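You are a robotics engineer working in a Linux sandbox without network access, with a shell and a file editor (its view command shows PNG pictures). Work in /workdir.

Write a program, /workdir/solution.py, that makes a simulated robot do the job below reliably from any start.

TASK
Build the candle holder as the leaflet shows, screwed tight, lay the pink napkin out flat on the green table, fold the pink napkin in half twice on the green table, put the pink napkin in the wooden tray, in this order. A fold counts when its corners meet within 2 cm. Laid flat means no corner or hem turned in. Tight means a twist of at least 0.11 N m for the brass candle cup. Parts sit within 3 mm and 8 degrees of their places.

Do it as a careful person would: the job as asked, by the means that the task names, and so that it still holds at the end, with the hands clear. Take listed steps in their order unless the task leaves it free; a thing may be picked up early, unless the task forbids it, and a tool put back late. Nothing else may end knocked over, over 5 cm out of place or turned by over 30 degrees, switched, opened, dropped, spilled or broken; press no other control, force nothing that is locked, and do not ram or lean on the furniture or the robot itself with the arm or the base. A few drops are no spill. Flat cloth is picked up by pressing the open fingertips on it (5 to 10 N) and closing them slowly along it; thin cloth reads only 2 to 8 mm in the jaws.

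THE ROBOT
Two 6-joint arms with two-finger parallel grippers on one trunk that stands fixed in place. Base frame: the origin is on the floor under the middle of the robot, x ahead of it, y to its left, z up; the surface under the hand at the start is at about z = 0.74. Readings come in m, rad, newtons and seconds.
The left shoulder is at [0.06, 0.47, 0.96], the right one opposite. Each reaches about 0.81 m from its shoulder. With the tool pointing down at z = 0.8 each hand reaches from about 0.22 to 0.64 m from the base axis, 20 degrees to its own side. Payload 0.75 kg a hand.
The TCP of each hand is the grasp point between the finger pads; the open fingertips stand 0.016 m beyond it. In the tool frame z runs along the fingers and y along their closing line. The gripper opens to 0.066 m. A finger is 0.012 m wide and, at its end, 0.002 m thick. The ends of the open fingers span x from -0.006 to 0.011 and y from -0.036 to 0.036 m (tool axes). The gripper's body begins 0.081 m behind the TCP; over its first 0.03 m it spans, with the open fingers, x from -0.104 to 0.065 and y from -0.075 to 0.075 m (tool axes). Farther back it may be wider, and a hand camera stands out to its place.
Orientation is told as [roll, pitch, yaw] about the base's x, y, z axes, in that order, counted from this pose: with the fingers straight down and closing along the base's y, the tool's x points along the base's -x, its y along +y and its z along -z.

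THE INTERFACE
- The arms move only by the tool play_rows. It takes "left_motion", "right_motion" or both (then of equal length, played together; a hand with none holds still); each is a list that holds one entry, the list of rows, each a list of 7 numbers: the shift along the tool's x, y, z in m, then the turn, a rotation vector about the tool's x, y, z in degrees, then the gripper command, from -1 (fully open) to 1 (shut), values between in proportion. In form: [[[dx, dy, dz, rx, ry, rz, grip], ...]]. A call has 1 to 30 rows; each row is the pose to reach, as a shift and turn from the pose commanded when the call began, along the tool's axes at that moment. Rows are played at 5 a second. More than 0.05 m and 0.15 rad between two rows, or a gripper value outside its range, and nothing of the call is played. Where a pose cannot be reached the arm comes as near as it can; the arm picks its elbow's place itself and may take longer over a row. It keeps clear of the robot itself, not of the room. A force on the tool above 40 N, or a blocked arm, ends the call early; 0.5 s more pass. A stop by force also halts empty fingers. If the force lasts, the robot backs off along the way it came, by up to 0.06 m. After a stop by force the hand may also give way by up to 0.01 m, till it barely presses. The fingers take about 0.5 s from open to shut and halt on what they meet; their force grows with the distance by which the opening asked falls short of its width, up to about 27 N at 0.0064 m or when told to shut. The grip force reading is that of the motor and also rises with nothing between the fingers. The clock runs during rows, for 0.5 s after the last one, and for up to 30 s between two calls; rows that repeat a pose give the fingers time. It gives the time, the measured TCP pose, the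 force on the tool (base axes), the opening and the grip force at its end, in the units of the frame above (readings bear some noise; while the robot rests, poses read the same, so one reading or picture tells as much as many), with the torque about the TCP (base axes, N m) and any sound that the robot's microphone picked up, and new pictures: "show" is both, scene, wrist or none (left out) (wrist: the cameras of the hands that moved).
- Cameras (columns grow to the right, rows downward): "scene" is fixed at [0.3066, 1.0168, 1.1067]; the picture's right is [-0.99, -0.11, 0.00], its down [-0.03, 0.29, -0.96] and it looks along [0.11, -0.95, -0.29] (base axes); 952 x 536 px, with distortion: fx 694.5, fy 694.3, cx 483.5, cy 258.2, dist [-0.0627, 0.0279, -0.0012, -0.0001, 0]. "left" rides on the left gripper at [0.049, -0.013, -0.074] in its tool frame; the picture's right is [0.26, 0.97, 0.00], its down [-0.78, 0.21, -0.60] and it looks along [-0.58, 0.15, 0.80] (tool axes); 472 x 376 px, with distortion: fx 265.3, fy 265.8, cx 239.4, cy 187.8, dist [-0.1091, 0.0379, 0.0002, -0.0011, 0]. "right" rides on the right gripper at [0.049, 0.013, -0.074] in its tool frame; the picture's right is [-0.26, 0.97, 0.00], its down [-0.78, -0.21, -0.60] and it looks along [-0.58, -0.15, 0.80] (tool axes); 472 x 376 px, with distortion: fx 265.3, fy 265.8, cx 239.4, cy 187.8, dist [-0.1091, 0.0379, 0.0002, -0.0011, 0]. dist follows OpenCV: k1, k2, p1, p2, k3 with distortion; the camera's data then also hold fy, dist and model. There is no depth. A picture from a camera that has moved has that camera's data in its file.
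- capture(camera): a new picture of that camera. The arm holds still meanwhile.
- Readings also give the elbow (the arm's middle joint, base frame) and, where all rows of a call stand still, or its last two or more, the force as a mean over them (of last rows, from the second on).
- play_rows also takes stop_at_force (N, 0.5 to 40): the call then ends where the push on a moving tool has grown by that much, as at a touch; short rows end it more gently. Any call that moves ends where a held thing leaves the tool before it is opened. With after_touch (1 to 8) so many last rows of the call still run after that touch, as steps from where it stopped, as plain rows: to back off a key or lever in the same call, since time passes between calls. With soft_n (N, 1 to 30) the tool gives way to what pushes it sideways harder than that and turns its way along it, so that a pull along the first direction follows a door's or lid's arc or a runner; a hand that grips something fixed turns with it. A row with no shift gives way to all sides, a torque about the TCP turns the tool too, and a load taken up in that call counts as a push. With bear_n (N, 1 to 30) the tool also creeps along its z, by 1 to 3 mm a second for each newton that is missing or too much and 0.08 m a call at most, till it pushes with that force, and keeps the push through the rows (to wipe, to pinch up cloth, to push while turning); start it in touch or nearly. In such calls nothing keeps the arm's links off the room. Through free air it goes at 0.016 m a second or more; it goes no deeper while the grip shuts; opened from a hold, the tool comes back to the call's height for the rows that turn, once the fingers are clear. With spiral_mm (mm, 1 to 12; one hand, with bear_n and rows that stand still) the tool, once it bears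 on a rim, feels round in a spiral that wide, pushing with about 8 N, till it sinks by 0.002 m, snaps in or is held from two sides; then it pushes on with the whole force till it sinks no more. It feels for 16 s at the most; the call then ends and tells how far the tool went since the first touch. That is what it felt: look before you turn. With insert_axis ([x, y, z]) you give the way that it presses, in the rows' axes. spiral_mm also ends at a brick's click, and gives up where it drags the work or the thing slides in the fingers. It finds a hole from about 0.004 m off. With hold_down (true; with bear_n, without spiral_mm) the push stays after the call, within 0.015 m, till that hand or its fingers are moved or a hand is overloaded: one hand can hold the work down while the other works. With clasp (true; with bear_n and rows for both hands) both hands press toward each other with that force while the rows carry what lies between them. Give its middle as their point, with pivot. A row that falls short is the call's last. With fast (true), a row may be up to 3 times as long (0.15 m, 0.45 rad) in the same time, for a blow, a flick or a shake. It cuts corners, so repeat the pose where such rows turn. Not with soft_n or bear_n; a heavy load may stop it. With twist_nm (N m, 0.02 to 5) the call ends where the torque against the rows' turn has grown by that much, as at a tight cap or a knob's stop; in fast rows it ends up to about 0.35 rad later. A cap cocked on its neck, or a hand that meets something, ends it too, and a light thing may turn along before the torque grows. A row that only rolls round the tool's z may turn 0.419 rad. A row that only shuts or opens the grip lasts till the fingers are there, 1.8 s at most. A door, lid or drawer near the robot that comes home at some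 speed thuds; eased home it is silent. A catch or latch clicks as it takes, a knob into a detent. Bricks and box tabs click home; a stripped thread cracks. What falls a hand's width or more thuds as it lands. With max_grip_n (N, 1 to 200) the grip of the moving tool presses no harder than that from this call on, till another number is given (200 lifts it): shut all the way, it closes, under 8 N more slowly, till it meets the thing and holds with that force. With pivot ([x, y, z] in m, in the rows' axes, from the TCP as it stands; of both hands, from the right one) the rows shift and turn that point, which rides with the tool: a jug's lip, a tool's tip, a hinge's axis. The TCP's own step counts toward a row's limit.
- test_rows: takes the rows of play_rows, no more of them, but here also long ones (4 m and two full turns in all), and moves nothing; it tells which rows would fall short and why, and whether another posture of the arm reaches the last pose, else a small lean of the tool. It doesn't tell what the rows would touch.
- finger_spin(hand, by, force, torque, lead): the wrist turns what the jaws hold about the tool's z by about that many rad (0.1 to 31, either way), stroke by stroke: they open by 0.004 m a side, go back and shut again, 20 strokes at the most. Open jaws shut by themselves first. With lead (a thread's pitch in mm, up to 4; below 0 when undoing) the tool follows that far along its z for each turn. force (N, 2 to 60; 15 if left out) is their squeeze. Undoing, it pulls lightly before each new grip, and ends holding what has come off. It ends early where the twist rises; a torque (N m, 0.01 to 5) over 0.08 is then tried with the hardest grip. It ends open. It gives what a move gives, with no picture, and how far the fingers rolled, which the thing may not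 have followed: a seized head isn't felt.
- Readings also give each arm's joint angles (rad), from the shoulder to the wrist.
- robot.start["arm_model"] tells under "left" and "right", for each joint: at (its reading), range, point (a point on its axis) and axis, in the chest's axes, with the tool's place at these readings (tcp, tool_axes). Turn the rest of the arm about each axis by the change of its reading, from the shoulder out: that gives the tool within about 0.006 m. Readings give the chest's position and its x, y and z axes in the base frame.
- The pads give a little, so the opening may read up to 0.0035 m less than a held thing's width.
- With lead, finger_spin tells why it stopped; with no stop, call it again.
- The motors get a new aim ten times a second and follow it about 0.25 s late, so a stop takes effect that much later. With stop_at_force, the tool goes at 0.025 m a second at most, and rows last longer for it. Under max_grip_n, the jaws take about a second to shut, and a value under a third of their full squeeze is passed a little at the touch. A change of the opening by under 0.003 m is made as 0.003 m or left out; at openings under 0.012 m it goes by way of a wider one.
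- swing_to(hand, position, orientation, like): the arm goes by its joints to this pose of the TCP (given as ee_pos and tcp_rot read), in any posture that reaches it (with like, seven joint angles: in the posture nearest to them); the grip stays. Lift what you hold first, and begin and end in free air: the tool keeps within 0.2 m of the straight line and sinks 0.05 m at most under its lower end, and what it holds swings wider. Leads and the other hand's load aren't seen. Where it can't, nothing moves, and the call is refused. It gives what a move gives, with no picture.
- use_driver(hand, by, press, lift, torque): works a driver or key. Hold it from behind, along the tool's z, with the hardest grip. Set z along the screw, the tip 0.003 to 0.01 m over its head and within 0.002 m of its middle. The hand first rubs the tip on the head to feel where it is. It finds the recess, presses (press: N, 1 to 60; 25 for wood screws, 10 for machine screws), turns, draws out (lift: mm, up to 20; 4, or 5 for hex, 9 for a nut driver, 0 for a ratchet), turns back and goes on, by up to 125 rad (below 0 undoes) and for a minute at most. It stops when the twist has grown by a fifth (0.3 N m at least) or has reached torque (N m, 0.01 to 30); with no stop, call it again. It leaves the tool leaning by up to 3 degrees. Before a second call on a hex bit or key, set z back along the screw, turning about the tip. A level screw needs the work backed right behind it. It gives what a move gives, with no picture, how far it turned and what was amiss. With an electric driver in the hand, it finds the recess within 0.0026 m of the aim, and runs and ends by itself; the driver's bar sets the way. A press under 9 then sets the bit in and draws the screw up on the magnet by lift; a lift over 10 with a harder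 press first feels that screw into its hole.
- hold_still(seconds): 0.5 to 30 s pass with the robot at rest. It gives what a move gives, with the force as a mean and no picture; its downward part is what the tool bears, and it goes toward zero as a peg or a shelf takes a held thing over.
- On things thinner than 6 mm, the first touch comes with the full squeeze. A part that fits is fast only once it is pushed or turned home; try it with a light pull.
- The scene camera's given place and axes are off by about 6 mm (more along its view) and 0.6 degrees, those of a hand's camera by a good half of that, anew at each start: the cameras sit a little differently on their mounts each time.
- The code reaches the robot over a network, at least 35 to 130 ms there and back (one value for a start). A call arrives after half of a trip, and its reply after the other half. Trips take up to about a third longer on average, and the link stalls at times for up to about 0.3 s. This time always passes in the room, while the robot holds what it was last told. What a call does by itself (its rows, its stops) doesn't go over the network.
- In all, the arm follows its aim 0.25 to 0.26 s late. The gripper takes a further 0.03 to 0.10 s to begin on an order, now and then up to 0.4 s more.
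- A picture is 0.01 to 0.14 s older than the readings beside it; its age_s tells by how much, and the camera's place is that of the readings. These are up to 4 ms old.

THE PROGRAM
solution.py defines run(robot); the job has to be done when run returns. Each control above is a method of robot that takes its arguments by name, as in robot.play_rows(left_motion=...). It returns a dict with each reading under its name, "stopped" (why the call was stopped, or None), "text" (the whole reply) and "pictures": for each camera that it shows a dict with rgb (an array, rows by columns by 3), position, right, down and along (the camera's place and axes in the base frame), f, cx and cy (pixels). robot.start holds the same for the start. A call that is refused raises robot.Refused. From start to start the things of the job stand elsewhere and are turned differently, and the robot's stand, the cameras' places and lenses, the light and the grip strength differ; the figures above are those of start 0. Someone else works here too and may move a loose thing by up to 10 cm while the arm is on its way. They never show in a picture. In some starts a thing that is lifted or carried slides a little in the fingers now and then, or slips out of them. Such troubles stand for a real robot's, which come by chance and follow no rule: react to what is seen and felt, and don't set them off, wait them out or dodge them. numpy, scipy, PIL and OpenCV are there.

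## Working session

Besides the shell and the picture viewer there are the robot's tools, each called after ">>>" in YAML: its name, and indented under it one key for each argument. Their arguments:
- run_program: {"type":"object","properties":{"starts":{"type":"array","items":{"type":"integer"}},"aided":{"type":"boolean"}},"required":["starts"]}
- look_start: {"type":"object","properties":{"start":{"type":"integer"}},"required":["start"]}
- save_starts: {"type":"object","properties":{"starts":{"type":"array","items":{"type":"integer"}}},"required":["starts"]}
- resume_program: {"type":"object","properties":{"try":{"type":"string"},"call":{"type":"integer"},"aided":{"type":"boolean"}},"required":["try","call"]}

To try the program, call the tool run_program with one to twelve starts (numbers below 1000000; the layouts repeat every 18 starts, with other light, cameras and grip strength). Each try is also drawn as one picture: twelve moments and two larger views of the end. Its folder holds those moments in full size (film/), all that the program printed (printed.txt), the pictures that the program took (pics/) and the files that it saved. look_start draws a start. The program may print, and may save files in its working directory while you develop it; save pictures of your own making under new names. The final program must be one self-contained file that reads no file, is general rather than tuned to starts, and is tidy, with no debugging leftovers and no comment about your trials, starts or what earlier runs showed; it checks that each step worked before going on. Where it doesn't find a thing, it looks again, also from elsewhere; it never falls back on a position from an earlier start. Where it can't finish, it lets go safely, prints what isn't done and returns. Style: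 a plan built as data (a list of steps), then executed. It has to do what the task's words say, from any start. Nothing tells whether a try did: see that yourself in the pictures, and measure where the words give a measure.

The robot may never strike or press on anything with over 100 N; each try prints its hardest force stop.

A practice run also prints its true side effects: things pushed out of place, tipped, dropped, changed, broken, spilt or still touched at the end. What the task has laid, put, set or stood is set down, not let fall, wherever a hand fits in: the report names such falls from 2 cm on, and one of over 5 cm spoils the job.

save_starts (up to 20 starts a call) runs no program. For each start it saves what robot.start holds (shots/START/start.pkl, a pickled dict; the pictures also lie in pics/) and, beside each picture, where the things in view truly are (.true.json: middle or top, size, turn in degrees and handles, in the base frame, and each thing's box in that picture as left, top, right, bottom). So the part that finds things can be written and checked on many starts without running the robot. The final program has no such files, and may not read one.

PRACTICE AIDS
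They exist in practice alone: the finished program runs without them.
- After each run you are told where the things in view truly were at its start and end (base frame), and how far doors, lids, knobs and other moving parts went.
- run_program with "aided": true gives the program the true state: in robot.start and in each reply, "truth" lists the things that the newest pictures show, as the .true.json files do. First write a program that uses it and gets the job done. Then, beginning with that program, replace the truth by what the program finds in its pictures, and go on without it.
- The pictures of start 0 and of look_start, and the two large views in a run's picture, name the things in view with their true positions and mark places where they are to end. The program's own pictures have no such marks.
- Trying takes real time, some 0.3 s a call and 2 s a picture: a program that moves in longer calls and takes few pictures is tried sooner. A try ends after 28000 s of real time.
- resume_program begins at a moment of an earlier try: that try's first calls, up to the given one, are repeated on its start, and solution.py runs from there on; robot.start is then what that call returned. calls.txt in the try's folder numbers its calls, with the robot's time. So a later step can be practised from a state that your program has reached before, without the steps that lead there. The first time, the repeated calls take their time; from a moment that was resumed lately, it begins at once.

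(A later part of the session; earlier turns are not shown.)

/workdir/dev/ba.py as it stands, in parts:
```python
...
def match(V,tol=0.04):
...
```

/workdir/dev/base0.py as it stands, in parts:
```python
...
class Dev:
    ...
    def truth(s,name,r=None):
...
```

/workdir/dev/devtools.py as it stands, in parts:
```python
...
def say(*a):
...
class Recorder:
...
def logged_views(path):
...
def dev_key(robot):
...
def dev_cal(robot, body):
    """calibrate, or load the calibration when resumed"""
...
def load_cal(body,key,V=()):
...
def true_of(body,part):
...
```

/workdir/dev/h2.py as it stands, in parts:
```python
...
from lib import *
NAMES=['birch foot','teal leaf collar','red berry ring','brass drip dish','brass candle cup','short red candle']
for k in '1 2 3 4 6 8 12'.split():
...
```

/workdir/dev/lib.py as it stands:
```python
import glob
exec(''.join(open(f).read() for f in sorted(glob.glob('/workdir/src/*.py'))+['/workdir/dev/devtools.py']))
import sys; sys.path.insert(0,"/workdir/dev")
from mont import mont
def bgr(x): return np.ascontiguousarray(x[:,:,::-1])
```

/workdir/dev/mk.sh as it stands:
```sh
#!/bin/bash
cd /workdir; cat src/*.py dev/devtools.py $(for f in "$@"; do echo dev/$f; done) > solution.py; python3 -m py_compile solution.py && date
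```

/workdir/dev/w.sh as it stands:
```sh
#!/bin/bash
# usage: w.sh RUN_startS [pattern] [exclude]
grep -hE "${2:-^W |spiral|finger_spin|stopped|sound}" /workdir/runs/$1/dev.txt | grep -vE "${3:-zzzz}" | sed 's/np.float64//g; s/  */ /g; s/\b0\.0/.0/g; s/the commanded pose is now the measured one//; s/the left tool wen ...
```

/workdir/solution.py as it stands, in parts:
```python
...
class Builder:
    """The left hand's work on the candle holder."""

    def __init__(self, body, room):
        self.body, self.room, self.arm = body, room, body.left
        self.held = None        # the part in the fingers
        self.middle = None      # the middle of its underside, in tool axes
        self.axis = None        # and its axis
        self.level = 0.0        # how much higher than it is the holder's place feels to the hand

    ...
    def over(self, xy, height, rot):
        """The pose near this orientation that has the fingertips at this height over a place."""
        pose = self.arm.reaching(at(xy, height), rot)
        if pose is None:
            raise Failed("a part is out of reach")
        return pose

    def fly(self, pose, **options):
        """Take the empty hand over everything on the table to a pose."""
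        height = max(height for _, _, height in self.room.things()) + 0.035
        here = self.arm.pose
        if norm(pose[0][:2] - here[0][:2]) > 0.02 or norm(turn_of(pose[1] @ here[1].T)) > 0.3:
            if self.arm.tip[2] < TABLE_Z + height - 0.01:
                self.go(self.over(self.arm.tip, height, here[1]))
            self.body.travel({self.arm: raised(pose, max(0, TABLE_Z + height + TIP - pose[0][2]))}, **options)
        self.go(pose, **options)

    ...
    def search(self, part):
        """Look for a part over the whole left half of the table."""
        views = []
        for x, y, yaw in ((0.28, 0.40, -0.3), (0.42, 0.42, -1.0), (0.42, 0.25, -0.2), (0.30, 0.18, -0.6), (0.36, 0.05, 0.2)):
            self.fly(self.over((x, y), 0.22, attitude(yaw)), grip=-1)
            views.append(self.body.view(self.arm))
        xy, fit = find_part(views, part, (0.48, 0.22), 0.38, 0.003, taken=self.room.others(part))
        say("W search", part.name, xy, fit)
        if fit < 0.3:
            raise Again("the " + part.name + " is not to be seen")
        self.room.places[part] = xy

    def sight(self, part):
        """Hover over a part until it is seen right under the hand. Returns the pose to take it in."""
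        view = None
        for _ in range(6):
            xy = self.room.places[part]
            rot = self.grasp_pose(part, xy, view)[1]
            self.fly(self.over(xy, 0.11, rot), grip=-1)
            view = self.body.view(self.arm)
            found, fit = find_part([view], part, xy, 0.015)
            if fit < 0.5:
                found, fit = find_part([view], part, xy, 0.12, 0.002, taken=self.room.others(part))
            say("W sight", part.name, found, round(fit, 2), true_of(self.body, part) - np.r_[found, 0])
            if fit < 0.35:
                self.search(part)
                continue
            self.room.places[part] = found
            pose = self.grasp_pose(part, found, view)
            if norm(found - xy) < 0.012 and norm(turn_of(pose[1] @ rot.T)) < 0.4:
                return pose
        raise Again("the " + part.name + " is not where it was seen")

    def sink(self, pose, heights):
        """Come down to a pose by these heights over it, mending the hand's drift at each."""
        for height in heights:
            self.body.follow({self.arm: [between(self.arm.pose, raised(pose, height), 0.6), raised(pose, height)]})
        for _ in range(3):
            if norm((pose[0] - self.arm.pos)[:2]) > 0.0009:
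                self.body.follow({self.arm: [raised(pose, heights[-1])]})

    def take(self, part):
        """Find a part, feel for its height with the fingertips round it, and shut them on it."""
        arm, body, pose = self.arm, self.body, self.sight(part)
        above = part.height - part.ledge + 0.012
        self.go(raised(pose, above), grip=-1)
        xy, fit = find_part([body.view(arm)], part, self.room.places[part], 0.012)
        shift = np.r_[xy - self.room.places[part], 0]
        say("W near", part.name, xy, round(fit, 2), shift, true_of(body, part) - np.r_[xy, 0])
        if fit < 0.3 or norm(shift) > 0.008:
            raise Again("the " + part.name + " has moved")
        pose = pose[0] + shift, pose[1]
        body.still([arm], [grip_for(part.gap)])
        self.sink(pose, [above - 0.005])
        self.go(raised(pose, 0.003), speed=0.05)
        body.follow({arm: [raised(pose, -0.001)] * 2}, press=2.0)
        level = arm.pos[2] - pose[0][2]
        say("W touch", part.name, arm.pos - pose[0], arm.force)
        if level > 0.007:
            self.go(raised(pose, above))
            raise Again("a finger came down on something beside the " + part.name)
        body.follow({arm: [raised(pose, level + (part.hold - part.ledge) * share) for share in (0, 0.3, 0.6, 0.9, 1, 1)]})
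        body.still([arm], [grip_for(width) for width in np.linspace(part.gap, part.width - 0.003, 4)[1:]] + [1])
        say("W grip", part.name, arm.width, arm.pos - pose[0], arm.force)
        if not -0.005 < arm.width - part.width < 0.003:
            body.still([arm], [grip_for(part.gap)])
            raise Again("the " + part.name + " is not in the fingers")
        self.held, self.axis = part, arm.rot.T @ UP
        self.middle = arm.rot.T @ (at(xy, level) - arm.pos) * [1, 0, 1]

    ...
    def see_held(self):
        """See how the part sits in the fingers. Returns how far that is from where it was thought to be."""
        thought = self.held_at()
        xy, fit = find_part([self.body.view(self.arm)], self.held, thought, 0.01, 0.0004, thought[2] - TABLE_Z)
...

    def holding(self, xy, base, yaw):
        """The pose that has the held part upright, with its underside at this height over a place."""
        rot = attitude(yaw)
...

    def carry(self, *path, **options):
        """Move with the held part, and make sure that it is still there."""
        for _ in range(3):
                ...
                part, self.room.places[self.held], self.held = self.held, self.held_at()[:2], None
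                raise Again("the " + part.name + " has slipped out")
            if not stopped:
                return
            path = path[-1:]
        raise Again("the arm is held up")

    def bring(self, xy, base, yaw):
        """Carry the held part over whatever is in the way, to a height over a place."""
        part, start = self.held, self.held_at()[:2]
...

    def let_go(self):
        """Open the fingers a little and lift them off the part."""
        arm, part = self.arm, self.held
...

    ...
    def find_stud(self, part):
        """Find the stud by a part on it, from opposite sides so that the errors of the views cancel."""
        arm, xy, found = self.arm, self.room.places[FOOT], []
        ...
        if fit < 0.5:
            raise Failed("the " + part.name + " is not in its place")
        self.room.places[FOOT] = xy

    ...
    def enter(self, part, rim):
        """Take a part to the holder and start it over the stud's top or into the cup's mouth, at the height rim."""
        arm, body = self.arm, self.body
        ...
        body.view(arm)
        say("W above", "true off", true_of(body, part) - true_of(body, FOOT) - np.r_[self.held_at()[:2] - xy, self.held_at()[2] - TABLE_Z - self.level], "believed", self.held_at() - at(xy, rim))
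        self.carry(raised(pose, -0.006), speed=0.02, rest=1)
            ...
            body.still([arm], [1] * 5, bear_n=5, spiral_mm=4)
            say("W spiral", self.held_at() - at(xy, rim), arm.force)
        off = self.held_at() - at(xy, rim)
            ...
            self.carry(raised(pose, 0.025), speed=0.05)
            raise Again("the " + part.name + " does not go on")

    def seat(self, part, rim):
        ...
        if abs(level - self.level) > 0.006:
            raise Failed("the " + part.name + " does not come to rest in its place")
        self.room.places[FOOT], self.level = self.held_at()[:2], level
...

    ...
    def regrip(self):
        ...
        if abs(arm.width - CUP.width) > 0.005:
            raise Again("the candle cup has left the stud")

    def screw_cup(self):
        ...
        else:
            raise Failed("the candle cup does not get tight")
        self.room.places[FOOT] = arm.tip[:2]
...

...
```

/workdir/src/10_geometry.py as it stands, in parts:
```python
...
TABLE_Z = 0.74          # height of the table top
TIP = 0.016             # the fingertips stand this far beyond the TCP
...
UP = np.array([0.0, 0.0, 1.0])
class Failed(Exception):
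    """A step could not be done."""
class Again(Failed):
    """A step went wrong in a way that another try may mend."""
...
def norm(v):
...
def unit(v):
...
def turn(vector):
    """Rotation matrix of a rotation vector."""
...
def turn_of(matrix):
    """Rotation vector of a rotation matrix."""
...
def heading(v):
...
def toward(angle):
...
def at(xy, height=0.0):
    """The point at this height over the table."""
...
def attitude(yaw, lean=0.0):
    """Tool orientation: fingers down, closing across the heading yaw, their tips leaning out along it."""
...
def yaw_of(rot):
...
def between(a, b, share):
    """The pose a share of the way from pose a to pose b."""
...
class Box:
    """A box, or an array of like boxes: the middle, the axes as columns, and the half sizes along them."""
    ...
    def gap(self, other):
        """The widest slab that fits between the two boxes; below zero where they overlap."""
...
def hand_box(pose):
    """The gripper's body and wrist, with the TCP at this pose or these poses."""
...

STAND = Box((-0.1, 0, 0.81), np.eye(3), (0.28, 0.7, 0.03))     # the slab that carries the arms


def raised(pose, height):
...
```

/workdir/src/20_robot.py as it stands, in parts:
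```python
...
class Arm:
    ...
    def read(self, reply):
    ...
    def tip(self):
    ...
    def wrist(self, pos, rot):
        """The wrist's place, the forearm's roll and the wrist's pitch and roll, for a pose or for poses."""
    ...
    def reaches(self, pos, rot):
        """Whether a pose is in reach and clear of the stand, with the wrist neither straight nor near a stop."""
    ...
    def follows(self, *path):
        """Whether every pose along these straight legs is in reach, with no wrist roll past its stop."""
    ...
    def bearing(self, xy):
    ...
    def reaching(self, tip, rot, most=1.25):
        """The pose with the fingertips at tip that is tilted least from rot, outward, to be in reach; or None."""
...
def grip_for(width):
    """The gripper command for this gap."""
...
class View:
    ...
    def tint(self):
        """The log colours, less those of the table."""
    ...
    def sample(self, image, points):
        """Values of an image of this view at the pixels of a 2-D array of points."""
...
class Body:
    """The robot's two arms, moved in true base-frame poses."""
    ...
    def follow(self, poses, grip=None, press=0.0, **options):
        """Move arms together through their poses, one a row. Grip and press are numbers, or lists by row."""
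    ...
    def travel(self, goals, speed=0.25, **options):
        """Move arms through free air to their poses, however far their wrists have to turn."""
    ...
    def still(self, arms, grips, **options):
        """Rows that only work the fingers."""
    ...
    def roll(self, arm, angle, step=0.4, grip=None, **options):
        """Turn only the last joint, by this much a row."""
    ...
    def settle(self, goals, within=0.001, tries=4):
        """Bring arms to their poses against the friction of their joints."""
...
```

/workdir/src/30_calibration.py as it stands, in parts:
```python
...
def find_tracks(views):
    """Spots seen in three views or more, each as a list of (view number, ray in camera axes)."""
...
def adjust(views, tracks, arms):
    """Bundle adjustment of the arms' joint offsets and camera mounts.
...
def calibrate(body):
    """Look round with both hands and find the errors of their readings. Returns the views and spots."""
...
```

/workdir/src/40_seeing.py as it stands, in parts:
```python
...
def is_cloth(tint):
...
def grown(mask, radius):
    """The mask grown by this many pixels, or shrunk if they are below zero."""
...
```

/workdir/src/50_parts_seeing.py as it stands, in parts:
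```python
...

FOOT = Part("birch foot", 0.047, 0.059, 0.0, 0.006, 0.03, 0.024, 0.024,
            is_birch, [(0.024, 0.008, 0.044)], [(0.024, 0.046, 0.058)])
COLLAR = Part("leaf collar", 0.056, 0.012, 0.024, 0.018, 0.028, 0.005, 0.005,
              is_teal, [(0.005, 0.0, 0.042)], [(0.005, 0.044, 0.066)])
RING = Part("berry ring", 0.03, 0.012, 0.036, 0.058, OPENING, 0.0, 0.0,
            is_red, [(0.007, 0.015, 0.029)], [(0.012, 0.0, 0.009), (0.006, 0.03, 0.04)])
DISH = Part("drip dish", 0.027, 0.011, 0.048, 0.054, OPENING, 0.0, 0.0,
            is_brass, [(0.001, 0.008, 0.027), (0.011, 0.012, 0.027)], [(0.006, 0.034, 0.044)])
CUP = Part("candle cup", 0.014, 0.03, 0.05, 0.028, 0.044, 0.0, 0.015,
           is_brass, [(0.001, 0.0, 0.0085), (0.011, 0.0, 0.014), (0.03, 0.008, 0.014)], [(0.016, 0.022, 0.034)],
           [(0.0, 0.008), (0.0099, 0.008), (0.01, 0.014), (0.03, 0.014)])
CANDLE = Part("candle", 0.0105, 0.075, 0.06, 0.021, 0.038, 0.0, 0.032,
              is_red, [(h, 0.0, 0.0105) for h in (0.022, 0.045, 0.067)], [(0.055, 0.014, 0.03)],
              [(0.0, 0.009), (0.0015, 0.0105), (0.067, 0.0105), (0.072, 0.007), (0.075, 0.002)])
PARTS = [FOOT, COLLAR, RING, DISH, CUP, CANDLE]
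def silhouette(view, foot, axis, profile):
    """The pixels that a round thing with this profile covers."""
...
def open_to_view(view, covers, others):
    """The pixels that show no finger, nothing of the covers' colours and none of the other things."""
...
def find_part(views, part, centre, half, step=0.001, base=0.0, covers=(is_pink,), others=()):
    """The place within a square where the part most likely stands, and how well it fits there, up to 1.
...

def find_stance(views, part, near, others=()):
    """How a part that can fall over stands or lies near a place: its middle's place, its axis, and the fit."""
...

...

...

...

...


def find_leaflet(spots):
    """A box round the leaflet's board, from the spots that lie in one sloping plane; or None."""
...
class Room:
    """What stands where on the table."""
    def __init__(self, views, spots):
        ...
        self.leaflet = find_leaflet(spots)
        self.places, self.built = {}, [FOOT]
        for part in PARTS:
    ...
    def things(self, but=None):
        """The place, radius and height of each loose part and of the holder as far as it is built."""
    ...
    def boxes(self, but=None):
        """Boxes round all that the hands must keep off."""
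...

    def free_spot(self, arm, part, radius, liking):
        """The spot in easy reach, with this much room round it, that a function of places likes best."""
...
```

View /workdir/v/a.png

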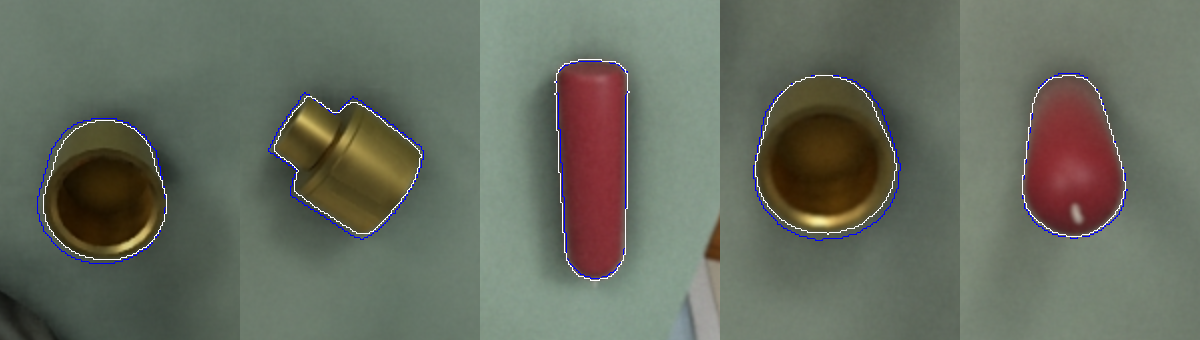

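```bash
cd /workdir && python3 - <<'E'
p='src/50_parts_seeing.py'; s=open(p).read()
old=s[s.index("def find_stance"):s.index("def find_leaflet")]
s=s.replace(old,'''def find_stance(view, part, near, others):
    """How a part that can fall over stands or lies near a place: its middle's place, its axis, and the fit."""
    clear = open_to_view(view, (is_pink,), others) & silhouette(view, at(near), UP, [(0, 0.06), (part.height, 0.06)])
    coloured = grown(part.colour(view.tint) & clear, 12) & (np.linalg.norm(view.tint[..., :2], axis=-1) > 0.14)
    coloured = grown(grown(coloured & clear, 3), -3)

    def pose(guess, lying):
        axis = np.r_[toward(guess[2] / part.height * 2), 0] if lying else UP
        return (at(guess, part.radius) - axis * part.height / 2 if lying else at(guess)), axis

    def overlap(guess, lying):
        drawn = silhouette(view, *pose(guess, lying), part.profile) & clear
        return np.count_nonzero(drawn & coloured) / max(np.count_nonzero(drawn | coloured), 1)

    def refined(guess, lying):
        fit, ways = overlap(guess, lying), np.r_[np.eye(3)[:2 + lying], -np.eye(3)[:2 + lying]]
        for step in (0.012, 0.006, 0.003, 0.0015, 0.0007, 0.0003):
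            while (best := max((overlap(guess + step * way, lying), k) for k, way in enumerate(ways)))[0] > fit:
                fit, guess = best[0], guess + step * ways[best[1]]
        return guess[:2], pose(guess, lying)[1], fit

    stances = [refined(np.r_[near, angle * part.height / 2], True) for angle in np.arange(8) * math.pi / 4]
    return max(stances + [refined(np.r_[near, 0], False)], key=lambda stance: stance[2])


''')
old=s[s.index("    def free_spot"):]
s=s.replace(old,'''    def free_spots(self, arm, part, radius, liking):
        """The spots in easy reach, with this much room round them, that a function of places likes best."""
        xy = self.map.xy[::3, ::3][self.space[::3, ::3] > radius + 0.012]
        far = np.linalg.norm(xy - arm.shoulder[:2], axis=1)
        room = np.where((far > 0.27) & (far < 0.53) & (xy[:, 0] > 0.29), 0.03, 0)
        for place, own, _ in self.things(part):
            room = np.minimum(room, np.linalg.norm(xy - place, axis=1) - own - radius)
        if self.leaflet:
            above = np.c_[xy, np.full(len(xy), TABLE_Z + 0.16)]
            room = np.minimum(room, Box(above, np.eye(3), (0.115, 0.115, 0.04)).gap(self.leaflet))
        order = np.argsort(np.maximum(far - 0.46, 0) - liking(xy) - 3 * room)
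        if not (room > 0.008).any():
            raise Failed("there is no room for the " + part.name)
        return xy[order[room[order] > 0.008][:60]]


''')
open(p,'w').write(s)
E
cat > src/55_holder.py <<'E'
# --------------------------------------------------------------------------------------------
# Building the candle holder
# --------------------------------------------------------------------------------------------

class Builder:
    """The left hand's work on the candle holder."""

    def __init__(self, body, room):
        self.body, self.room, self.arm = body, room, body.left
        self.held = None        # the part in the fingers
        self.middle = None      # the middle of its underside, in tool axes
        self.axis = None        # and its axis
        self.level = 0.0        # how much higher than it is the holder's place feels to the hand

    def go(self, *path, **options):
        return self.body.go(self.arm, *path, **options)

    def over(self, xy, height, rot):
        """The pose near this orientation that has the fingertips at this height over a place."""
        return self.arm.reaching(at(xy, height), rot) or (at(xy, height) - TIP * rot[:, 2], rot)

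    def fly(self, pose, **options):
        """Take the empty hand over everything on the table to a pose."""
        height = max(height for _, _, height in self.room.things()) + 0.035
        here = self.arm.pose
        if norm(pose[0][:2] - here[0][:2]) > 0.02 or norm(turn_of(pose[1] @ here[1].T)) > 0.3:
            if self.arm.tip[2] < TABLE_Z + height - 0.01:
                self.go(self.over(self.arm.tip, height, here[1]))
            self.body.travel({self.arm: raised(pose, max(0, TABLE_Z + height + TIP - pose[0][2]))}, **options)
        self.go(pose, **options)

    def crowding(self, part, pos, rot):
        """For poses with the fingers round a part: how hemmed in the hand is; infinite where it cannot go."""
        arm = self.arm
        outward = 0.015 * unit((pos - arm.shoulder) * [1, 1, 0])
        hand = [hand_box((pos, rot)), Box(pos + rot @ [0.003, 0, 0], rot, (0.012, part.gap / 2 + 0.008, TIP)),
                Box(pos + rot @ [0, 0, -0.05], rot, (0.03, part.gap / 2 + 0.022, 0.034))]
        open_to_it = arm.reaches(pos, rot) & arm.reaches(pos + outward + 0.04 * UP, rot) & (hand[0].gap(TABLE) > 0)
        cost = np.where(open_to_it, 0.1 * arm.wrist(pos, rot)[:, 5] ** 2, np.inf)
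        for box in self.room.boxes(part):
            cost += 400 * np.maximum(0.012 - np.min([own.gap(box) for own in hand], 0), 0)
        return cost

    def grasp_pose(self, part, xy, view=None):
        """The most upright pose that has the fingertips down round a standing part, clear of its neighbours."""
        yaws, leans = np.meshgrid(np.radians(np.arange(-90, 91, 10)), np.arange(-10, 17) * 0.05)
        rot = np.array([attitude(self.arm.bearing(xy) + yaw, lean) for yaw, lean in zip(yaws.flat, leans.flat)])
        pos = at(xy, part.ledge + 0.005) - (TIP - 0.005) * rot[:, :, 2]
        cost = self.crowding(part, pos, rot) + 6 * np.abs(leans).ravel()
        if view and part.ledge == 0:
            tips = [at(xy) + rot @ [x, y * part.gap / 2, 0] for x in (-0.008, 0, 0.012) for y in (-1.1, -0.9, 0.9, 1.1)]
            cost += 3 * view.sample(is_cloth(view.tint).astype(np.float32), np.array(tips)).mean(0)
        return cheapest(cost, pos, rot, "the " + part.name + " is out of reach")

    def search(self, part):
        """Look for a part over the whole left half of the table."""
        views = []
        for x, y, yaw in ((0.28, 0.40, -0.3), (0.42, 0.42, -1.0), (0.42, 0.25, -0.2), (0.30, 0.18, -0.6), (0.36, 0.05, 0.2)):
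            self.fly(self.over((x, y), 0.22, attitude(yaw)), grip=-1)
            views.append(self.body.view(self.arm))
        xy, fit = find_part(views, part.patch, (0.48, 0.22), 0.38, 0.003, others=self.room.others(part))
        say("W search", part.name, xy, fit)
        if fit < 0.3:
            raise Again("the " + part.name + " is not to be seen")
        self.room.places[part] = xy

    def sight(self, part):
        """Hover over a part until it is seen standing right under the hand. Returns the pose to take it in."""
        view, others = None, self.room.others(part)
        for _ in range(8):
            xy = self.room.places[part]
            rot = self.grasp_pose(part, xy, view)[1]
            self.fly(self.over(xy, 0.11, rot), grip=-1)
            view = self.body.view(self.arm)
            found, fit = find_part([view], part.patch, xy, 0.015, others=others)
            if fit < 0.5:
                found, fit = find_part([view], part.patch, xy, 0.12, 0.002, others=others)
            axis = UP
            if fit > 0.35 and part.profile:
                found, axis, fit = find_stance(view, part, found, others)
            say("W sight", part.name, found, axis[2], round(fit, 2), true_of(self.body, part) - np.r_[found, 0])
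            if fit < 0.35:
                self.search(part)
                continue
            self.room.places[part] = found
            pose = self.grasp_pose(part, found, view)
            if norm(found - xy) < 0.012 and axis[2] == 0:
                self.stand_up(part, found, axis)
            elif norm(found - xy) < 0.012 and norm(turn_of(pose[1] @ rot.T)) < 0.4:
                return pose
        raise Again("the " + part.name + " is not where it was seen")

    def sink(self, pose, heights):
        """Come down to a pose by these heights over it, mending the hand's drift at each."""
        for height in heights:
            self.body.follow({self.arm: [between(self.arm.pose, raised(pose, height), 0.6), raised(pose, height)]})
        for _ in range(3):
            if norm((pose[0] - self.arm.pos)[:2]) > 0.0009:
                self.body.follow({self.arm: [raised(pose, heights[-1])]})

    def shut(self, part):
        """Shut the fingers on a part. Tells whether it is in them; if not, they open again."""
        arm = self.arm
        self.body.still([arm], [grip_for(width) for width in np.linspace(arm.width, part.width - 0.003, 4)[1:]] + [1])
        say("W grip", part.name, arm.width, arm.force)
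        if not -0.005 < arm.width - part.width < 0.003:
            self.body.still([arm], [grip_for(part.gap)])
            return False
        return True

    def close_on(self, part, pose, above, hold):
        """From above a pose, feel for its ledge with the fingertips, rise by hold and grip. Returns the ledge's error."""
        arm, body = self.arm, self.body
        body.still([arm], [grip_for(part.gap)])
        self.sink(pose, [above - 0.005])
        self.go(raised(pose, 0.003), speed=0.05)
        body.follow({arm: [raised(pose, -0.001)] * 2}, press=2.0)
        level = arm.pos[2] - pose[0][2]
        say("W touch", part.name, arm.pos - pose[0], arm.force)
        if level > 0.007:
            self.go(raised(pose, above))
            raise Again("a finger came down on something beside the " + part.name)
        body.follow({arm: [raised(pose, level + hold * share) for share in (0, 0.3, 0.6, 0.9, 1, 1)]})
        if not self.shut(part):
            raise Again("the " + part.name + " is not in the fingers")
        return level

    def take_hold(self, part, foot, axis):
        """Note how a part sits in the fingers."""
        self.held, self.axis = part, self.arm.rot.T @ axis
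        self.middle = self.arm.rot.T @ (foot - self.arm.pos) * [1, 0, 1]

    def take(self, part):
        """Find a part and grip it where it stands."""
        pose, seen = self.sight(part), self.room.places[part]
        above = part.height - part.ledge + 0.012
        self.go(raised(pose, above), grip=-1)
        view = self.body.view(self.arm)
        xy, fit = find_stance(view, part, seen, self.room.others(part))[::2] if part.profile else find_part([view], part, seen, 0.012)
        say("W near", part.name, xy, round(fit, 2), xy - seen, true_of(self.body, part) - np.r_[xy, 0])
        if fit < 0.3 or norm(xy - seen) > 0.008:
            raise Again("the " + part.name + " has moved")
        level = self.close_on(part, (pose[0] + np.r_[xy - seen, 0], pose[1]), above, part.hold - part.ledge)
        self.take_hold(part, at(xy, level), UP)

    def stand_up(self, part, xy, axis):
        """Grip a part that has fallen over aslant from its top end, and set it down upright."""
        ways = [(way, lean) for way in (1, -1) for lean in np.arange(0.65, 1.0, 0.05)]
        rot = np.array([attitude(heading(-way * axis), way * lean) for way, lean in ways])
        grasp = at(xy, part.radius) + axis * (part.hold + 0.004 - part.height / 2)
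        lowest = np.minimum(0.008 * rot[:, 2, :1], -0.002 * rot[:, 2, :1])
        pos = grasp - rot[:, :, 2] * (TIP + (part.radius + lowest) / rot[:, 2, 2:])
        cost = self.crowding(part, pos, rot) + [4 * abs(way * lean - (0.9 if way > 0 else -0.7)) for way, lean in ways]
        pose = cheapest(cost, pos, rot, "the " + part.name + " lies out of reach")
        self.fly(raised(pose, 0.045), grip=-1)
        xy, axis, fit = find_stance(self.body.view(self.arm), part, xy, self.room.others(part))
        shift = np.r_[xy - self.room.places[part], 0]
        say("W lying", part.name, xy, axis, fit, shift, pose[1][:, 2])
        if norm(shift) > 0.01 or axis @ pose[1][:, 2] > -0.5 or axis[2]:
            raise Again("the " + part.name + " does not lie as it seemed to")
        level = self.close_on(part, (pose[0] + shift, pose[1]), 0.045, 0.0005)
        axis = unit(axis - self.arm.rot[:, 1] * (axis @ self.arm.rot[:, 1]))
        self.take_hold(part, at(xy, level + part.radius) - axis * part.height / 2, axis)
        self.put_aside()

    def held_at(self):
        return self.arm.pos + self.arm.rot @ self.middle

    def see_held(self):
        """See how the part sits in the fingers. Returns how far that is from where it was thought to be."""
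        thought = self.held_at()
        xy, fit = find_part([self.body.view(self.arm)], self.held, thought, 0.01, 0.0004, thought[2] - TABLE_Z)
        off = self.arm.rot.T @ np.r_[xy - thought[:2], 0]
        say("W hand", self.held.name, off, round(fit, 2))
        self.middle = self.middle + off * [1, 0, 1]
        return norm(off[::2]) if fit > 0.3 else math.inf

    def holding(self, xy, base, yaw):
        """The pose that has the held part upright, with its underside at this height over a place."""
        rot = attitude(yaw)
        swing = np.cross(rot @ self.axis, UP)
        rot = turn(unit(swing) * math.asin(norm(swing))) @ rot
        return at(xy, base) - rot @ self.middle, rot

    def check_held(self):
        if self.arm.width < self.held.width - 0.005:
            part, self.held = self.held, None
            self.room.places[FOOT if part in self.room.built else part] = self.held_at()[:2]
            raise Again("the " + part.name + " has slipped out")

    def carry(self, *path, **options):
        """Move with the held part, and make sure that it is still there."""
        for _ in range(3):
            stopped = self.go(*path, **options)
            self.check_held()
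            if not stopped:
                return
            path = path[-1:]
        raise Again("the arm is held up")

    def bring(self, xy, base, yaw):
        """Carry the held part over whatever is in the way, to a height over a place."""
        arm, part, start = self.arm, self.held, self.held_at()
        radius = COLLAR.radius if part in self.room.built else max(part.radius, 0.045)
        line = np.linspace(start[:2], xy, 30)
        height = max([0.012] + [height + 0.012 for place, own, height in self.room.things(part)
                                if np.linalg.norm(line - place, axis=1).min() < own + radius])
        path = [self.holding(start, height, yaw_of(arm.rot)), self.holding(xy, height, yaw)]
        if (arm.rot @ self.axis)[2] > 0.9 and arm.follows(*path):
            self.carry(path[0], speed=0.08)
            self.carry(path[1], self.holding(xy, base, yaw), speed=0.15)
            return
        height = max(height for _, _, height in self.room.things()) + 0.04
        self.carry(raised(arm.pose, height), speed=0.1)
        self.body.travel({arm: self.holding(xy, height, yaw)}, speed=0.15)
        self.check_held()
        self.carry(self.holding(xy, height, yaw), self.holding(xy, base, yaw), speed=0.1)

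    def let_go(self):
        """Open the fingers a little and lift them off the part."""
        arm, part = self.arm, self.held
        self.body.follow({arm: [arm.pose] * 2})
        self.body.still([arm], [grip_for(width) for width in np.linspace(part.width, part.gap, 3)])
        self.held = None
        self.go(raised(arm.pose, part.height - part.hold + 0.015), speed=0.08)

    def put(self, spots):
        """Set the held part down at one of these spots, the earlier the better. Returns the table's felt height."""
        arm, part = self.arm, self.held
        yaws = np.radians(np.arange(-180, 180, 20))
        poses = [self.holding(xy, 0, arm.bearing(xy) + yaw) for xy in spots for yaw in yaws]
        pos, rot = map(np.array, zip(*poses))
        cost = self.crowding(part, pos, rot) + 0.03 * np.repeat(np.arange(len(spots)), len(yaws))
        pos, rot = cheapest(cost + 0.1 * np.abs(arm.wrist(pos, rot)[:, 5] - arm.q[5]), pos, rot, "no free spot is in reach")
        xy, yaw = (pos + rot @ self.middle)[:2], yaw_of(rot)
        self.bring(xy, 0.012, yaw)
        self.carry(self.holding(xy, 0.002, yaw), speed=0.03)
        self.body.follow({arm: [self.holding(xy, -0.002, yaw)] * 2}, press=2.0)
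        place = self.held_at()
        say("W put", part.name, place, arm.force, rot[:, 2])
        self.room.places[FOOT if part in self.room.built else part] = place[:2]
        self.let_go()
        return place[2] - TABLE_Z

    def put_aside(self):
        """Set the held part down at a free spot nearby."""
        here, radius = self.held_at()[:2], COLLAR.radius if self.held in self.room.built else max(self.held.radius, 0.04)
        self.put(self.room.free_spots(self.arm, self.held, radius, lambda xy: -np.linalg.norm(xy - here, axis=1)))

    def sites(self, part):
        """Spots for the holder: as far from the napkin's side of the table as there is room."""
        here = self.room.places[FOOT]
        return self.room.free_spots(self.arm, part, COLLAR.radius, lambda xy: xy[:, 1] - 0.25 * np.linalg.norm(xy - here, axis=1))

    def set_foot(self):
        self.take(FOOT)
        self.level = self.put(self.sites(FOOT))
        self.find_stud(FOOT)

    def find_stud(self, part):
        """Find the stud by a part on it, from opposite sides so that the errors of the views cancel."""
        arm, base = self.arm, part.seat + self.level
        for _ in range(3):
            xy, views = self.room.places[FOOT], []
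            self.fly(self.over(xy, max(0.105, base + part.height + 0.02), attitude(arm.bearing(xy) + math.pi / 2)), grip=-1)
            for swing in (0, math.pi):
                if swing:
                    self.body.roll(arm, swing)
                views.append(self.body.view(arm))
            (a, fit_a), (b, fit_b) = (find_part([view], part, xy, 0.02, 0.0005, base) for view in views)
            say("W stack", part.name, (a + b) / 2, a - b, round(min(fit_a, fit_b), 2), true_of(self.body, part) - np.r_[(a + b) / 2, 0])
            if min(fit_a, fit_b) > 0.5 and norm(a - b) < 0.008 and norm(a + b - 2 * xy) < 0.025:
                self.room.places[FOOT] = (a + b) / 2
                return True
            xy, fit = find_part(views, part, xy, 0.13, 0.002, base)
            if fit < 0.4 or part not in self.room.built:
                return False
            self.room.places[FOOT] = xy
        return False

    def look_at_holder(self):
        """Find the holder anew, by the uppermost of its broad parts."""
        if not self.find_stud([part for part in self.room.built if not part.profile][-1]):
            raise Again("the holder is not to be seen")

    def holder_is_below(self):
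        """Whether the holder shows past the held part."""
        part, covers = (COLLAR, (is_red, is_brass)) if COLLAR in self.room.built else (FOOT, (is_teal,))
        xy, fit = find_part([self.body.view(self.arm)], part, self.room.places[FOOT], 0.01, 0.002, part.seat + self.level, covers)
        say("W check", xy - self.room.places[FOOT], round(fit, 2))
        return fit > 0.25

    def over_stud(self, part):
        return norm(self.room.places[part] - self.room.places[FOOT]) < 0.01

    def enter(self, part, rim):
        """Take a part to the holder and start it over the stud's top or into the cup's mouth, at the height rim."""
        arm, body = self.arm, self.body
        self.take(part)
        if self.axis[2] > -0.999:
            self.put_aside()
            self.take(part)
        self.see_held()
        xy, start, rim = self.room.places[FOOT], self.held_at()[:2], rim + self.level
        yaw = arm.bearing(xy)
        self.bring(xy + min(0.11, norm(start - xy)) * unit(start - xy), rim + 0.02, yaw)
        if self.see_held() > 0.003:
            raise Again("the " + part.name + " has shifted in the fingers")
        self.carry(self.holding(xy, rim + 0.02, yaw), speed=0.12)
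        if not self.holder_is_below():
            raise Again("the holder has moved")
        pose = self.holding(xy, rim, yaw)
        self.sink(pose, [0.012, 0.007, 0.004])
        self.check_held()
        body.view(arm)
        say("W above", "true off", true_of(body, part) - true_of(body, FOOT) - np.r_[self.held_at()[:2] - xy, self.held_at()[2] - TABLE_Z - self.level], "believed", self.held_at() - at(xy, rim))
        self.carry(raised(pose, -0.006), speed=0.02, rest=1)
        say("W tried", self.held_at() - at(xy, rim), arm.force)
        if self.held_at()[2] > TABLE_Z + rim - 0.003:
            body.still([arm], [1] * 5, bear_n=5, spiral_mm=4)
            say("W spiral", self.held_at() - at(xy, rim), arm.force)
        off = self.held_at() - at(xy, rim)
        if off[2] > -0.003 or norm(off[:2]) > 0.009 or (part is CUP and off[2] < -0.011):
            self.carry(raised(pose, 0.025), speed=0.05)
            raise Again("the " + part.name + " does not go on")

    def seat(self, part, rim):
        """Put a part on the holder, lower it until it rests, and see that it sits there."""
        if not self.over_stud(part):
            self.enter(part, rim)
            xy, yaw = self.held_at()[:2], yaw_of(self.arm.rot)
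            self.carry(self.holding(xy, part.seat + self.level + 0.002, yaw), speed=0.04)
            self.body.follow({self.arm: [self.holding(xy, part.seat + self.level - 0.001, yaw)] * 2}, press=2.0)
            level = self.held_at()[2] - TABLE_Z - part.seat
            say("W seat", part.name, round(level - self.level, 4), round(level, 4), self.arm.force)
            if level - self.level > 0.006:
                self.carry(self.holding(xy, rim + self.level + 0.025, yaw), speed=0.04)
                raise Again("the " + part.name + " does not come to rest in its place")
            self.room.places[FOOT] = self.room.places[part] = self.held_at()[:2]
            self.level = level
            self.let_go()
        if not self.find_stud(part):
            self.search(part)
            raise Again("the " + part.name + " is not in its place")
        self.room.built.append(part)

    def thread(self, part):
        self.seat(part, FOOT.height)

    def stand_candle(self):
        self.seat(CANDLE, CUP.seat + CUP.height)

    def bear_down(self, force):
        self.body.follow({self.arm: [self.arm.pose] * 2}, press=force)

    def grip_cup(self, xy):
        """With open fingers round the cup on its stud, take hold of it well above the dish."""
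        pose = at(xy, self.level + CUP.seat + 0.002 + CUP.hold + TIP), attitude(yaw_of(self.arm.rot))
        self.body.settle({self.arm: pose}, tries=2)
        if not self.shut(CUP):
            self.search(CUP)
            raise Again("the candle cup has left the stud")
        self.take_hold(CUP, at(xy, self.level + CUP.seat), UP)

    def screw_cup(self):
        """Screw the cup down, bearing on it so that the foot does not turn along, until the twist is high."""
        arm, body, turned = self.arm, self.body, 0.0
        if self.over_stud(CUP):
            xy = self.room.places[FOOT]
            self.fly(self.over(xy, 0.105, attitude(arm.bearing(xy))), grip=grip_for(CUP.gap))
            self.grip_cup(xy)
            turned = 8.0
        else:
            self.enter(CUP, FOOT.height)
        for _ in range(18):
            if arm.q[5] < -1.7:
                self.held, xy = None, arm.pos[:2]
                self.room.places[FOOT] = self.room.places[CUP] = xy
                self.bear_down(0)
                body.still([arm], [grip_for(CUP.width + 0.01)] * 2)
                body.roll(arm, arm.q[5] - 2.6)
                self.grip_cup(xy)
            self.bear_down(6 if turned < 17 else 9)
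            before = arm.q[5]
            stopped = body.roll(arm, min(2.2, arm.q[5] + 2.1), 0.12, twist_nm=0.08)
            turned += before - arm.q[5]
            body.view(arm)
            say("W turn", round(turned, 2), arm.torque[2], arm.force[2], round(arm.tip[2] - TABLE_Z, 4), true_of(body, CUP), [body.robot.truth[n]["yaw"] for n in ("birch foot", "brass candle cup")])
            if stopped and turned > 8:
                self.bear_down(10)
                stopped = body.roll(arm, 0.7, 0.03, twist_nm=0.2)
                body.view(arm)
                say("W tight", bool(stopped), arm.torque[2], arm.force[2], [body.robot.truth[n]["yaw"] for n in ("birch foot", "brass candle cup")])
                if stopped and abs(arm.width - CUP.width) < 0.005:
                    break
        else:
            self.let_go()
            raise Failed("the candle cup does not get tight")
        self.bear_down(0)
        self.room.places[FOOT] = arm.pos[:2]
        self.room.built.append(CUP)
        self.take_hold(CUP, at(arm.pos, self.level), UP)

    def clear_holder(self):
        """Move the holder by its cup if that leaves more room for the napkin, and let go of it."""
        if self.held:
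            sites = self.sites(CUP)
            if sites[0][1] > self.room.places[FOOT][1] + 0.03:
                self.level = self.put(sites)
            else:
                self.let_go()
        self.look_at_holder()

    def recover(self):
        """After a mishap, set down what is held and make sure where the holder stands."""
        if self.held:
            self.put_aside()
        if len(self.room.built) > 1 or self.room.places[FOOT][0] < 0.6:
            self.look_at_holder()


E
python3 - <<'E'
p='/workdir/src/10_geometry.py'; s=open(p).read()
s=s.replace('''STAND = Box((-0.1, 0, 0.81), np.eye(3), (0.28, 0.7, 0.03))     # the slab that carries the arms
''','''STAND = Box((-0.1, 0, 0.81), np.eye(3), (0.28, 0.7, 0.03))     # the slab that carries the arms
TABLE = Box((0.6, 0, TABLE_Z - 0.1), np.eye(3), (1.0, 1.0, 0.1))
''')
s=s.rstrip('\n')+'''


def cheapest(cost, pos, rot, complaint):
    """The pose of least cost."""
    best = np.argmin(cost)
    if not np.isfinite(cost[best]):
        raise Failed(complaint)
    return pos[best], rot[best]


'''
open(p,'w').write(s)
E
```

```text
(no output)
```

```bash
cd /workdir && python3 - <<'E'
p='src/55_holder.py'; s=open(p).read()
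s=s.replace('''        self.level = self.put(self.sites(FOOT))
        self.find_stud(FOOT)
''','''        self.level = self.put(self.sites(FOOT))
        self.room.built.append(FOOT)
''')
s=s.replace('''        if len(self.room.built) > 1 or self.room.places[FOOT][0] < 0.6:
''','''        if self.room.built and not any(self.over_stud(part) for part in PARTS if part not in self.room.built):
''')
s=s.replace("part.hold + 0.004 - part.height / 2","part.hold + 0.005 - part.height / 2")
open(p,'w').write(s)
p='src/50_parts_seeing.py'; s=open(p).read()
s=s.replace("self.places, self.built = {}, [FOOT]","self.places, self.built = {}, []")
open(p,'w').write(s)
E
cat >> dev/devtools.py <<'E'
def dev_survey(run):
    """views and spots of an earlier try's look round"""
    L,b,V=logged_views('/workdir/runs/'+run); load_cal(b,run.split('start')[1],V)
    vs=[v for v in V if v.arm and 0<v.n<28]
    return vs,adjust(vs,find_tracks(vs),b.arms)[0]
def dev_steps(b,steps):
    try:
        for f in steps:
            for k in range(6):
                try:
                    if k: b.recover()
                    f(); break
                except Again as e: say('W AGAIN',e)
            else: raise Failed('tries')
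    except Failed as e: say('W FAILED',e); print('failed',e)
E
cat > dev/y1.py <<'E'
def run(robot):
    robot=Recorder(robot); body=Body(robot)
    views,spots,share,unsure=calibrate(body)
    pickle.dump([(a.offsets,a.mount,a.shift,a.table) for a in body.arms],open(f'/workdir/dev/cal/{dev_key(robot)}.pkl','wb'))
    room=Room(views,spots); b=Builder(body,room)
    dev_steps(b,(b.set_foot,b.look_at_holder,lambda:b.thread(COLLAR),lambda:b.thread(RING),lambda:b.thread(DISH),b.screw_cup,b.clear_holder,b.stand_candle))
E
cat > dev/y2.py <<'E'
def run(robot):
    robot=Recorder(robot); body=Body(robot); dev_cal(robot,body)
    room=Room(*dev_survey('036_start0')); b=Builder(body,room)
    room.built=[FOOT,COLLAR,RING,DISH]; room.places[FOOT]=np.array([0.403,0.226]); room.places[CUP]=np.array([0.44,0.28]); b.level=-0.003
    print(robot.truth['birch foot']['centre'])
    dev_steps(b,(b.recover,b.screw_cup,b.clear_holder,b.stand_candle))
E
grep "W stack" runs/036_start0/dev.txt | tail -1; grep -n "W seat" runs/036_start0/dev.txt | tail -1; dev/mk.sh y2.py; sed -n 168,172p runs/036_start0/calls.txt | cut -c1-100
```

```text
W stack drip dish [0.4153 0.2156] [0.0005 0.0015] 0.92 [0.0037 0.0044 0.0475] [0.0047 0.0044]
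184:W seat drip dish -0.0009 -0.0031 [ 1.7 -0.9  8.5]
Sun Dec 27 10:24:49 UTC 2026
168 200.7 s play_rows
169 204.6 s play_rows
170 205.5 s play_rows
171 207.7 s play_rows
172 208.6 s play_rows
```

```bash
cd /workdir && sed -i 's/\[0.403,0.226\]/[0.4153,0.2156]/' dev/y2.py && dev/mk.sh y2.py
```

```text
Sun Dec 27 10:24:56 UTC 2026
```

>>> resume_program:
  try: "036_start0"
  call: 172
  aided: true

```text
start 0: the program ran to its end; ended at 520 s after 209 calls; force stops 0; side effects: none; picture: runs/037_start0/film.png
truly, at the start (base frame, m): birch foot middle [0.34, 0.11, 0.769], turned 27.0 degrees; teal leaf collar middle [0.314, 0.32, 0.746], turned -104.0 degrees; red berry ring middle [0.574, 0.222, 0.746], turned -105.0 degrees; brass drip dish middle [0.546, 0.342, 0.745], turned 35.0 degrees; short red candle middle [0.521, 0.132, 0.777], turned -77.0 degrees; brass candle cup middle [0.457, 0.314, 0.755], turned -61.0 degrees; pink napkin middle [0.392, -0.111, 0.756], its own corners [[0.423, -0.071, 0.741], [0.474, -0.135, 0.748], [0.366, -0.219, 0.741], [0.285, -0.035, 0.742]], 33% lying open; green table top [0.555, -0.05, 0.74], turned -90.0 degrees; wooden tray top [0.403, -0.402, 0.745], turned -85.0 degrees; wooden tray middle [0.403, -0.402, 0.754], turned -85.0 degrees
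truly, at the end (base frame, m): birch foot middle [0.406, 0.378, 0.769], turned -117.0 degrees; teal leaf collar middle [0.406, 0.379, 0.77], turned 94.0 degrees; red berry ring middle [0.406, 0.379, 0.782], turned 64.0 degrees; brass drip dish middle [0.407, 0.378, 0.793], turned -149.0 degrees; short red candle middle [0.499, 0.318, 0.751], turned 88.0 degrees; brass candle cup middle [0.406, 0.378, 0.805], turned -10.0 degrees; pink napkin middle [0.392, -0.111, 0.756], its own corners [[0.423, -0.071, 0.741], [0.474, -0.135, 0.748], [0.366, -0.219, 0.741], [0.285, -0.035, 0.742]], 33% lying open; green table top [0.555, -0.05, 0.74], turned -90.0 degrees; wooden tray top [0.403, -0.402, 0.745], turned -85.0 degrees; candle holder leaflet middle [0.746, 0.178, 0.873], turned -94.0 degrees; wooden tray middle [0.403, -0.402, 0.754], turned -85.0 degrees; twine roll middle [0.385, -0.65, 0.759], turned -90.0 degrees; brown mailer left inner wall middle [0.36, -0.756, 0.741], turned to -0.0 degrees (shut 90.0, open 0.0)
truly, parts that move: brown mailer left inner wall turns from 90 (shut) to 0 (open) degrees: -0 at the start, -0 to -0 on the way, -0 at the end
[0.42, 0.22, 0.769]
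failed the candle lies out of reach
```

```bash
cd /workdir; r=$(ls runs | tail -1); echo $r; W=150 dev/w.sh $r "^W |stopped|sound" "W touch|W grip|W check" | cut -c1-150
```

```text
037_start0
W stack drip dish [0.4158 0.2154] [.001 .0015] 0.92 [.0032 .0046 .0475]
W sight candle cup [0.446 0.22 ] 1.0 .04 [ .028 0.109 -.002]
W search candle cup [0.471 0.325] 0.9137054085731506
W sight candle cup [0.469 0.3242] .0 0.94 [ .005 .0048 -.002 ]
W lying candle cup [0.4708 0.3239] [0.6773 0.7357 0. ] 0.9322446143154969 [ .0018 -.0003 0. ] [-0.415 -0.4927 -0.7648]
W put candle cup [0.4772 0.3273 0.7371] [-3.9 0.2 2.1] [-0.1208 -0.756 -0.6434]
W sight candle cup [0.4766 0.3256] 1.0 0.91 [.0034 .0054 0. ]
W near candle cup [0.4759 0.3256] 0.9 [-.0007 0. ] [.0041 .0054 0. ]
W hand candle cup [-.0034 -.0001 -0. ] 0.9
W hand candle cup [-.0001 .0006 -0. ] 0.9
W above true off [.0004 .0002 .0005] believed [-.0004 .0008 .003 ]
W tried [ .0005 .0003 -.0062] [ 1.6 -1.6 4.5]
W turn 2.08 0.14 8.6 .063 [0.417 0.222 .053] [45.0, 54.0]
W turn 4.27 0.15 10.2 .0616 [0.417 0.224 .052] [42.0, -79.0]
W turn 6.44 0.17 13.0 .0611 [0.417 0.225 .052] [41.0, 156.0]
W turn 8.63 0.19 9.3 .0636 [0.416 0.225 .051] [41.0, 30.0]
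W turn 10.82 .07 -0.2 .0633 [0.412 0.226 .051] [29.0, -96.0]
W turn 13.02 0.1 6.7 .064 [0.413 0.229 .051] [31.0, 144.0]
W turn 15.2 0.13 5.8 .0635 [0.412 0.229 .05 ] [30.0, 19.0]
W turn 17.4 0.16 5.4 .0645 [0.413 0.229 .05 ] [31.0, -107.0]
 [119] t=407.5 rt=499 play_rows {'twist_nm': .08} l:19 [0.4125, 0.2285, 0.8229] F[1.2, -1.3, 0.6] Tz-0.21 w0.0266 stopped in row 17 (left hand): the t
W turn 19.25 -0.21 0.6 .064 [0.412 0.229 .05 ] [31.0, 146.0]
W tight False 0.29 8.2 [25.0, 137.0]
 [131] t=429.9 rt=556 play_rows {'twist_nm': .08} l:19 [0.4092, 0.2301, 0.8233] F[2.8, -0.1, 1.1] Tz-0.16 w0.0247 stopped in row 3 (left hand): the to
W turn 19.3 -0.16 1.1 .0644 [0.409 0.231 .05 ] [24.0, 135.0]
 [134] t=433.1 rt=566 play_rows {'twist_nm': 0.2} l:24 [0.4094, 0.2304, 0.8227] F[1.5, -0.7, 2.8] Tz-.05 w0.0247 stopped in row 5 (left hand): the tor
W tight True -.05 2.8 [24.0, 131.0]
W put candle cup [0.4033 0.3746 0.7372] [2.4 1.2 4.6] [-.0028 .0044 -1. ]
W stack drip dish [0.4048 0.3738] [0. .0025] 0.91 [.0022 .0052 .0475]
W sight candle [0.5142 0.1266] 1.0 0.97 [ .0068 .0054 -.0005]
W near candle [0.5136 0.1269] 0.96 [-.0006 .0003] [ .0074 .0051 -.0005]
W hand candle [ .0051 -.0059 .0001] 0.51
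W hand candle [ .0023 -.0052 0. ] 0.6
W above true off [ .0112 -.0023 .004 ] believed [-.0002 .0003 .003 ]
W tried [-.0006 .0009 -.0043] [ 0.8 -0.7 11. ]
 [176] t=484.1 rt=661 play_rows l:2 [0.4086, 0.3777, 0.8404] F[-1.1, 0.5, -0.3] Tz-.03 w0.0 stopped in row 2 (left hand): the held thing left the tool
W AGAIN the candle has slipped out
W stack candle [0.3898 0.3738] [-.002 -.04 ] .04 [ 0.1092 -.0558 -.0265]
W search candle [0.48 0.313] 0.9901721477508545
W AGAIN the candle is not in its place
W stack drip dish [0.4046 0.3738] [-.0005 .002 ] 0.91 [.0024 .0042 .0475]
W sight candle [0.4943 0.313 ] .0 0.96 [ .0047 .005 -.0265]
W sight candle [0.4945 0.313 ] .0 0.97 [ .0045 .005 -.0265]
W FAILED the candle lies out of reach
```

```bash
cd /workdir && cat > dev/g4.py <<'E'
import sys; sys.path.insert(0,'/workdir/dev')
from lib import *
import re
run='037_start0'
L,body,V=logged_views('runs/'+run); load_cal(body,'0',V); print(body.left.limits.T)
for n in list(range(118,124))+list(range(129,137)):
    r=L[n][2]
    if 'left_joint angles' in r and L[n][0]!='capture': print(n,r['left_joint angles'][-1],r['left_torque'],r['left_grasp_force'],r['left_width'])
byn={v.n:v for v in V if v.arm}; ims=[]
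for l in open('runs/'+run+'/dev.txt'):
    m=re.match(r'\s+\[(\d+)\] capture',l)
    if m: n=int(m[1])
    if l.startswith(('W hand candle [','W near candle [')): ims.append(bgr(byn[n].rgb)); print(n,byn[n].truth['short red candle'])
cv2.imwrite('v/a.png',np.hstack(ims))
E
python3 dev/g4.py
```

```text
[[-3.0543 -1.8151  0.0349 -3.0543 -1.8326 -3.0543]
 [ 3.0543  1.2217  3.1067  3.0543  2.1991  3.0543]]
118 0.403 [0.1, 0.02, -0.02] 26.4 0.0266
119 -1.45 [0.14, 0.17, -0.21] 26.6 0.0266
121 -1.447 [0.04, -0.13, -0.11] 26.7 0.0262
122 -2.121 [-0.22, -0.09, 0.29] 21.4 0.0247
129 2.599 [0.16, 0.18, 0.01] 26.0 0.0247
130 2.599 [-0.17, -0.09, 0.02] 26.6 0.0247
131 2.545 [0.12, 0.18, -0.16] 26.4 0.0247
133 2.553 [0.06, 0.19, -0.09] 26.2 0.0247
134 2.457 [0.14, 0.02, -0.05] 26.2 0.0247
136 2.457 [0.13, 0.08, -0.08] 26.8 0.0247
155 {'name': 'short red candle', 'centre': [0.521, 0.132, 0.777], 'size': [0.021, 0.021, 0.075], 'yaw': -77.0, 'tilt': 0, 'foot_top_z': [0.74, 0.815]}
165 {'name': 'short red candle', 'centre': [0.523, 0.132, 0.781], 'size': [0.021, 0.021, 0.075], 'yaw': -78.0, 'tilt': 0, 'foot_top_z': [0.744, 0.819]}
168 {'name': 'short red candle', 'centre': [0.461, 0.276, 0.883], 'size': [0.021, 0.021, 0.075], 'yaw': -56.0, 'tilt': 0, 'foot_top_z': [0.845, 0.921]}
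```

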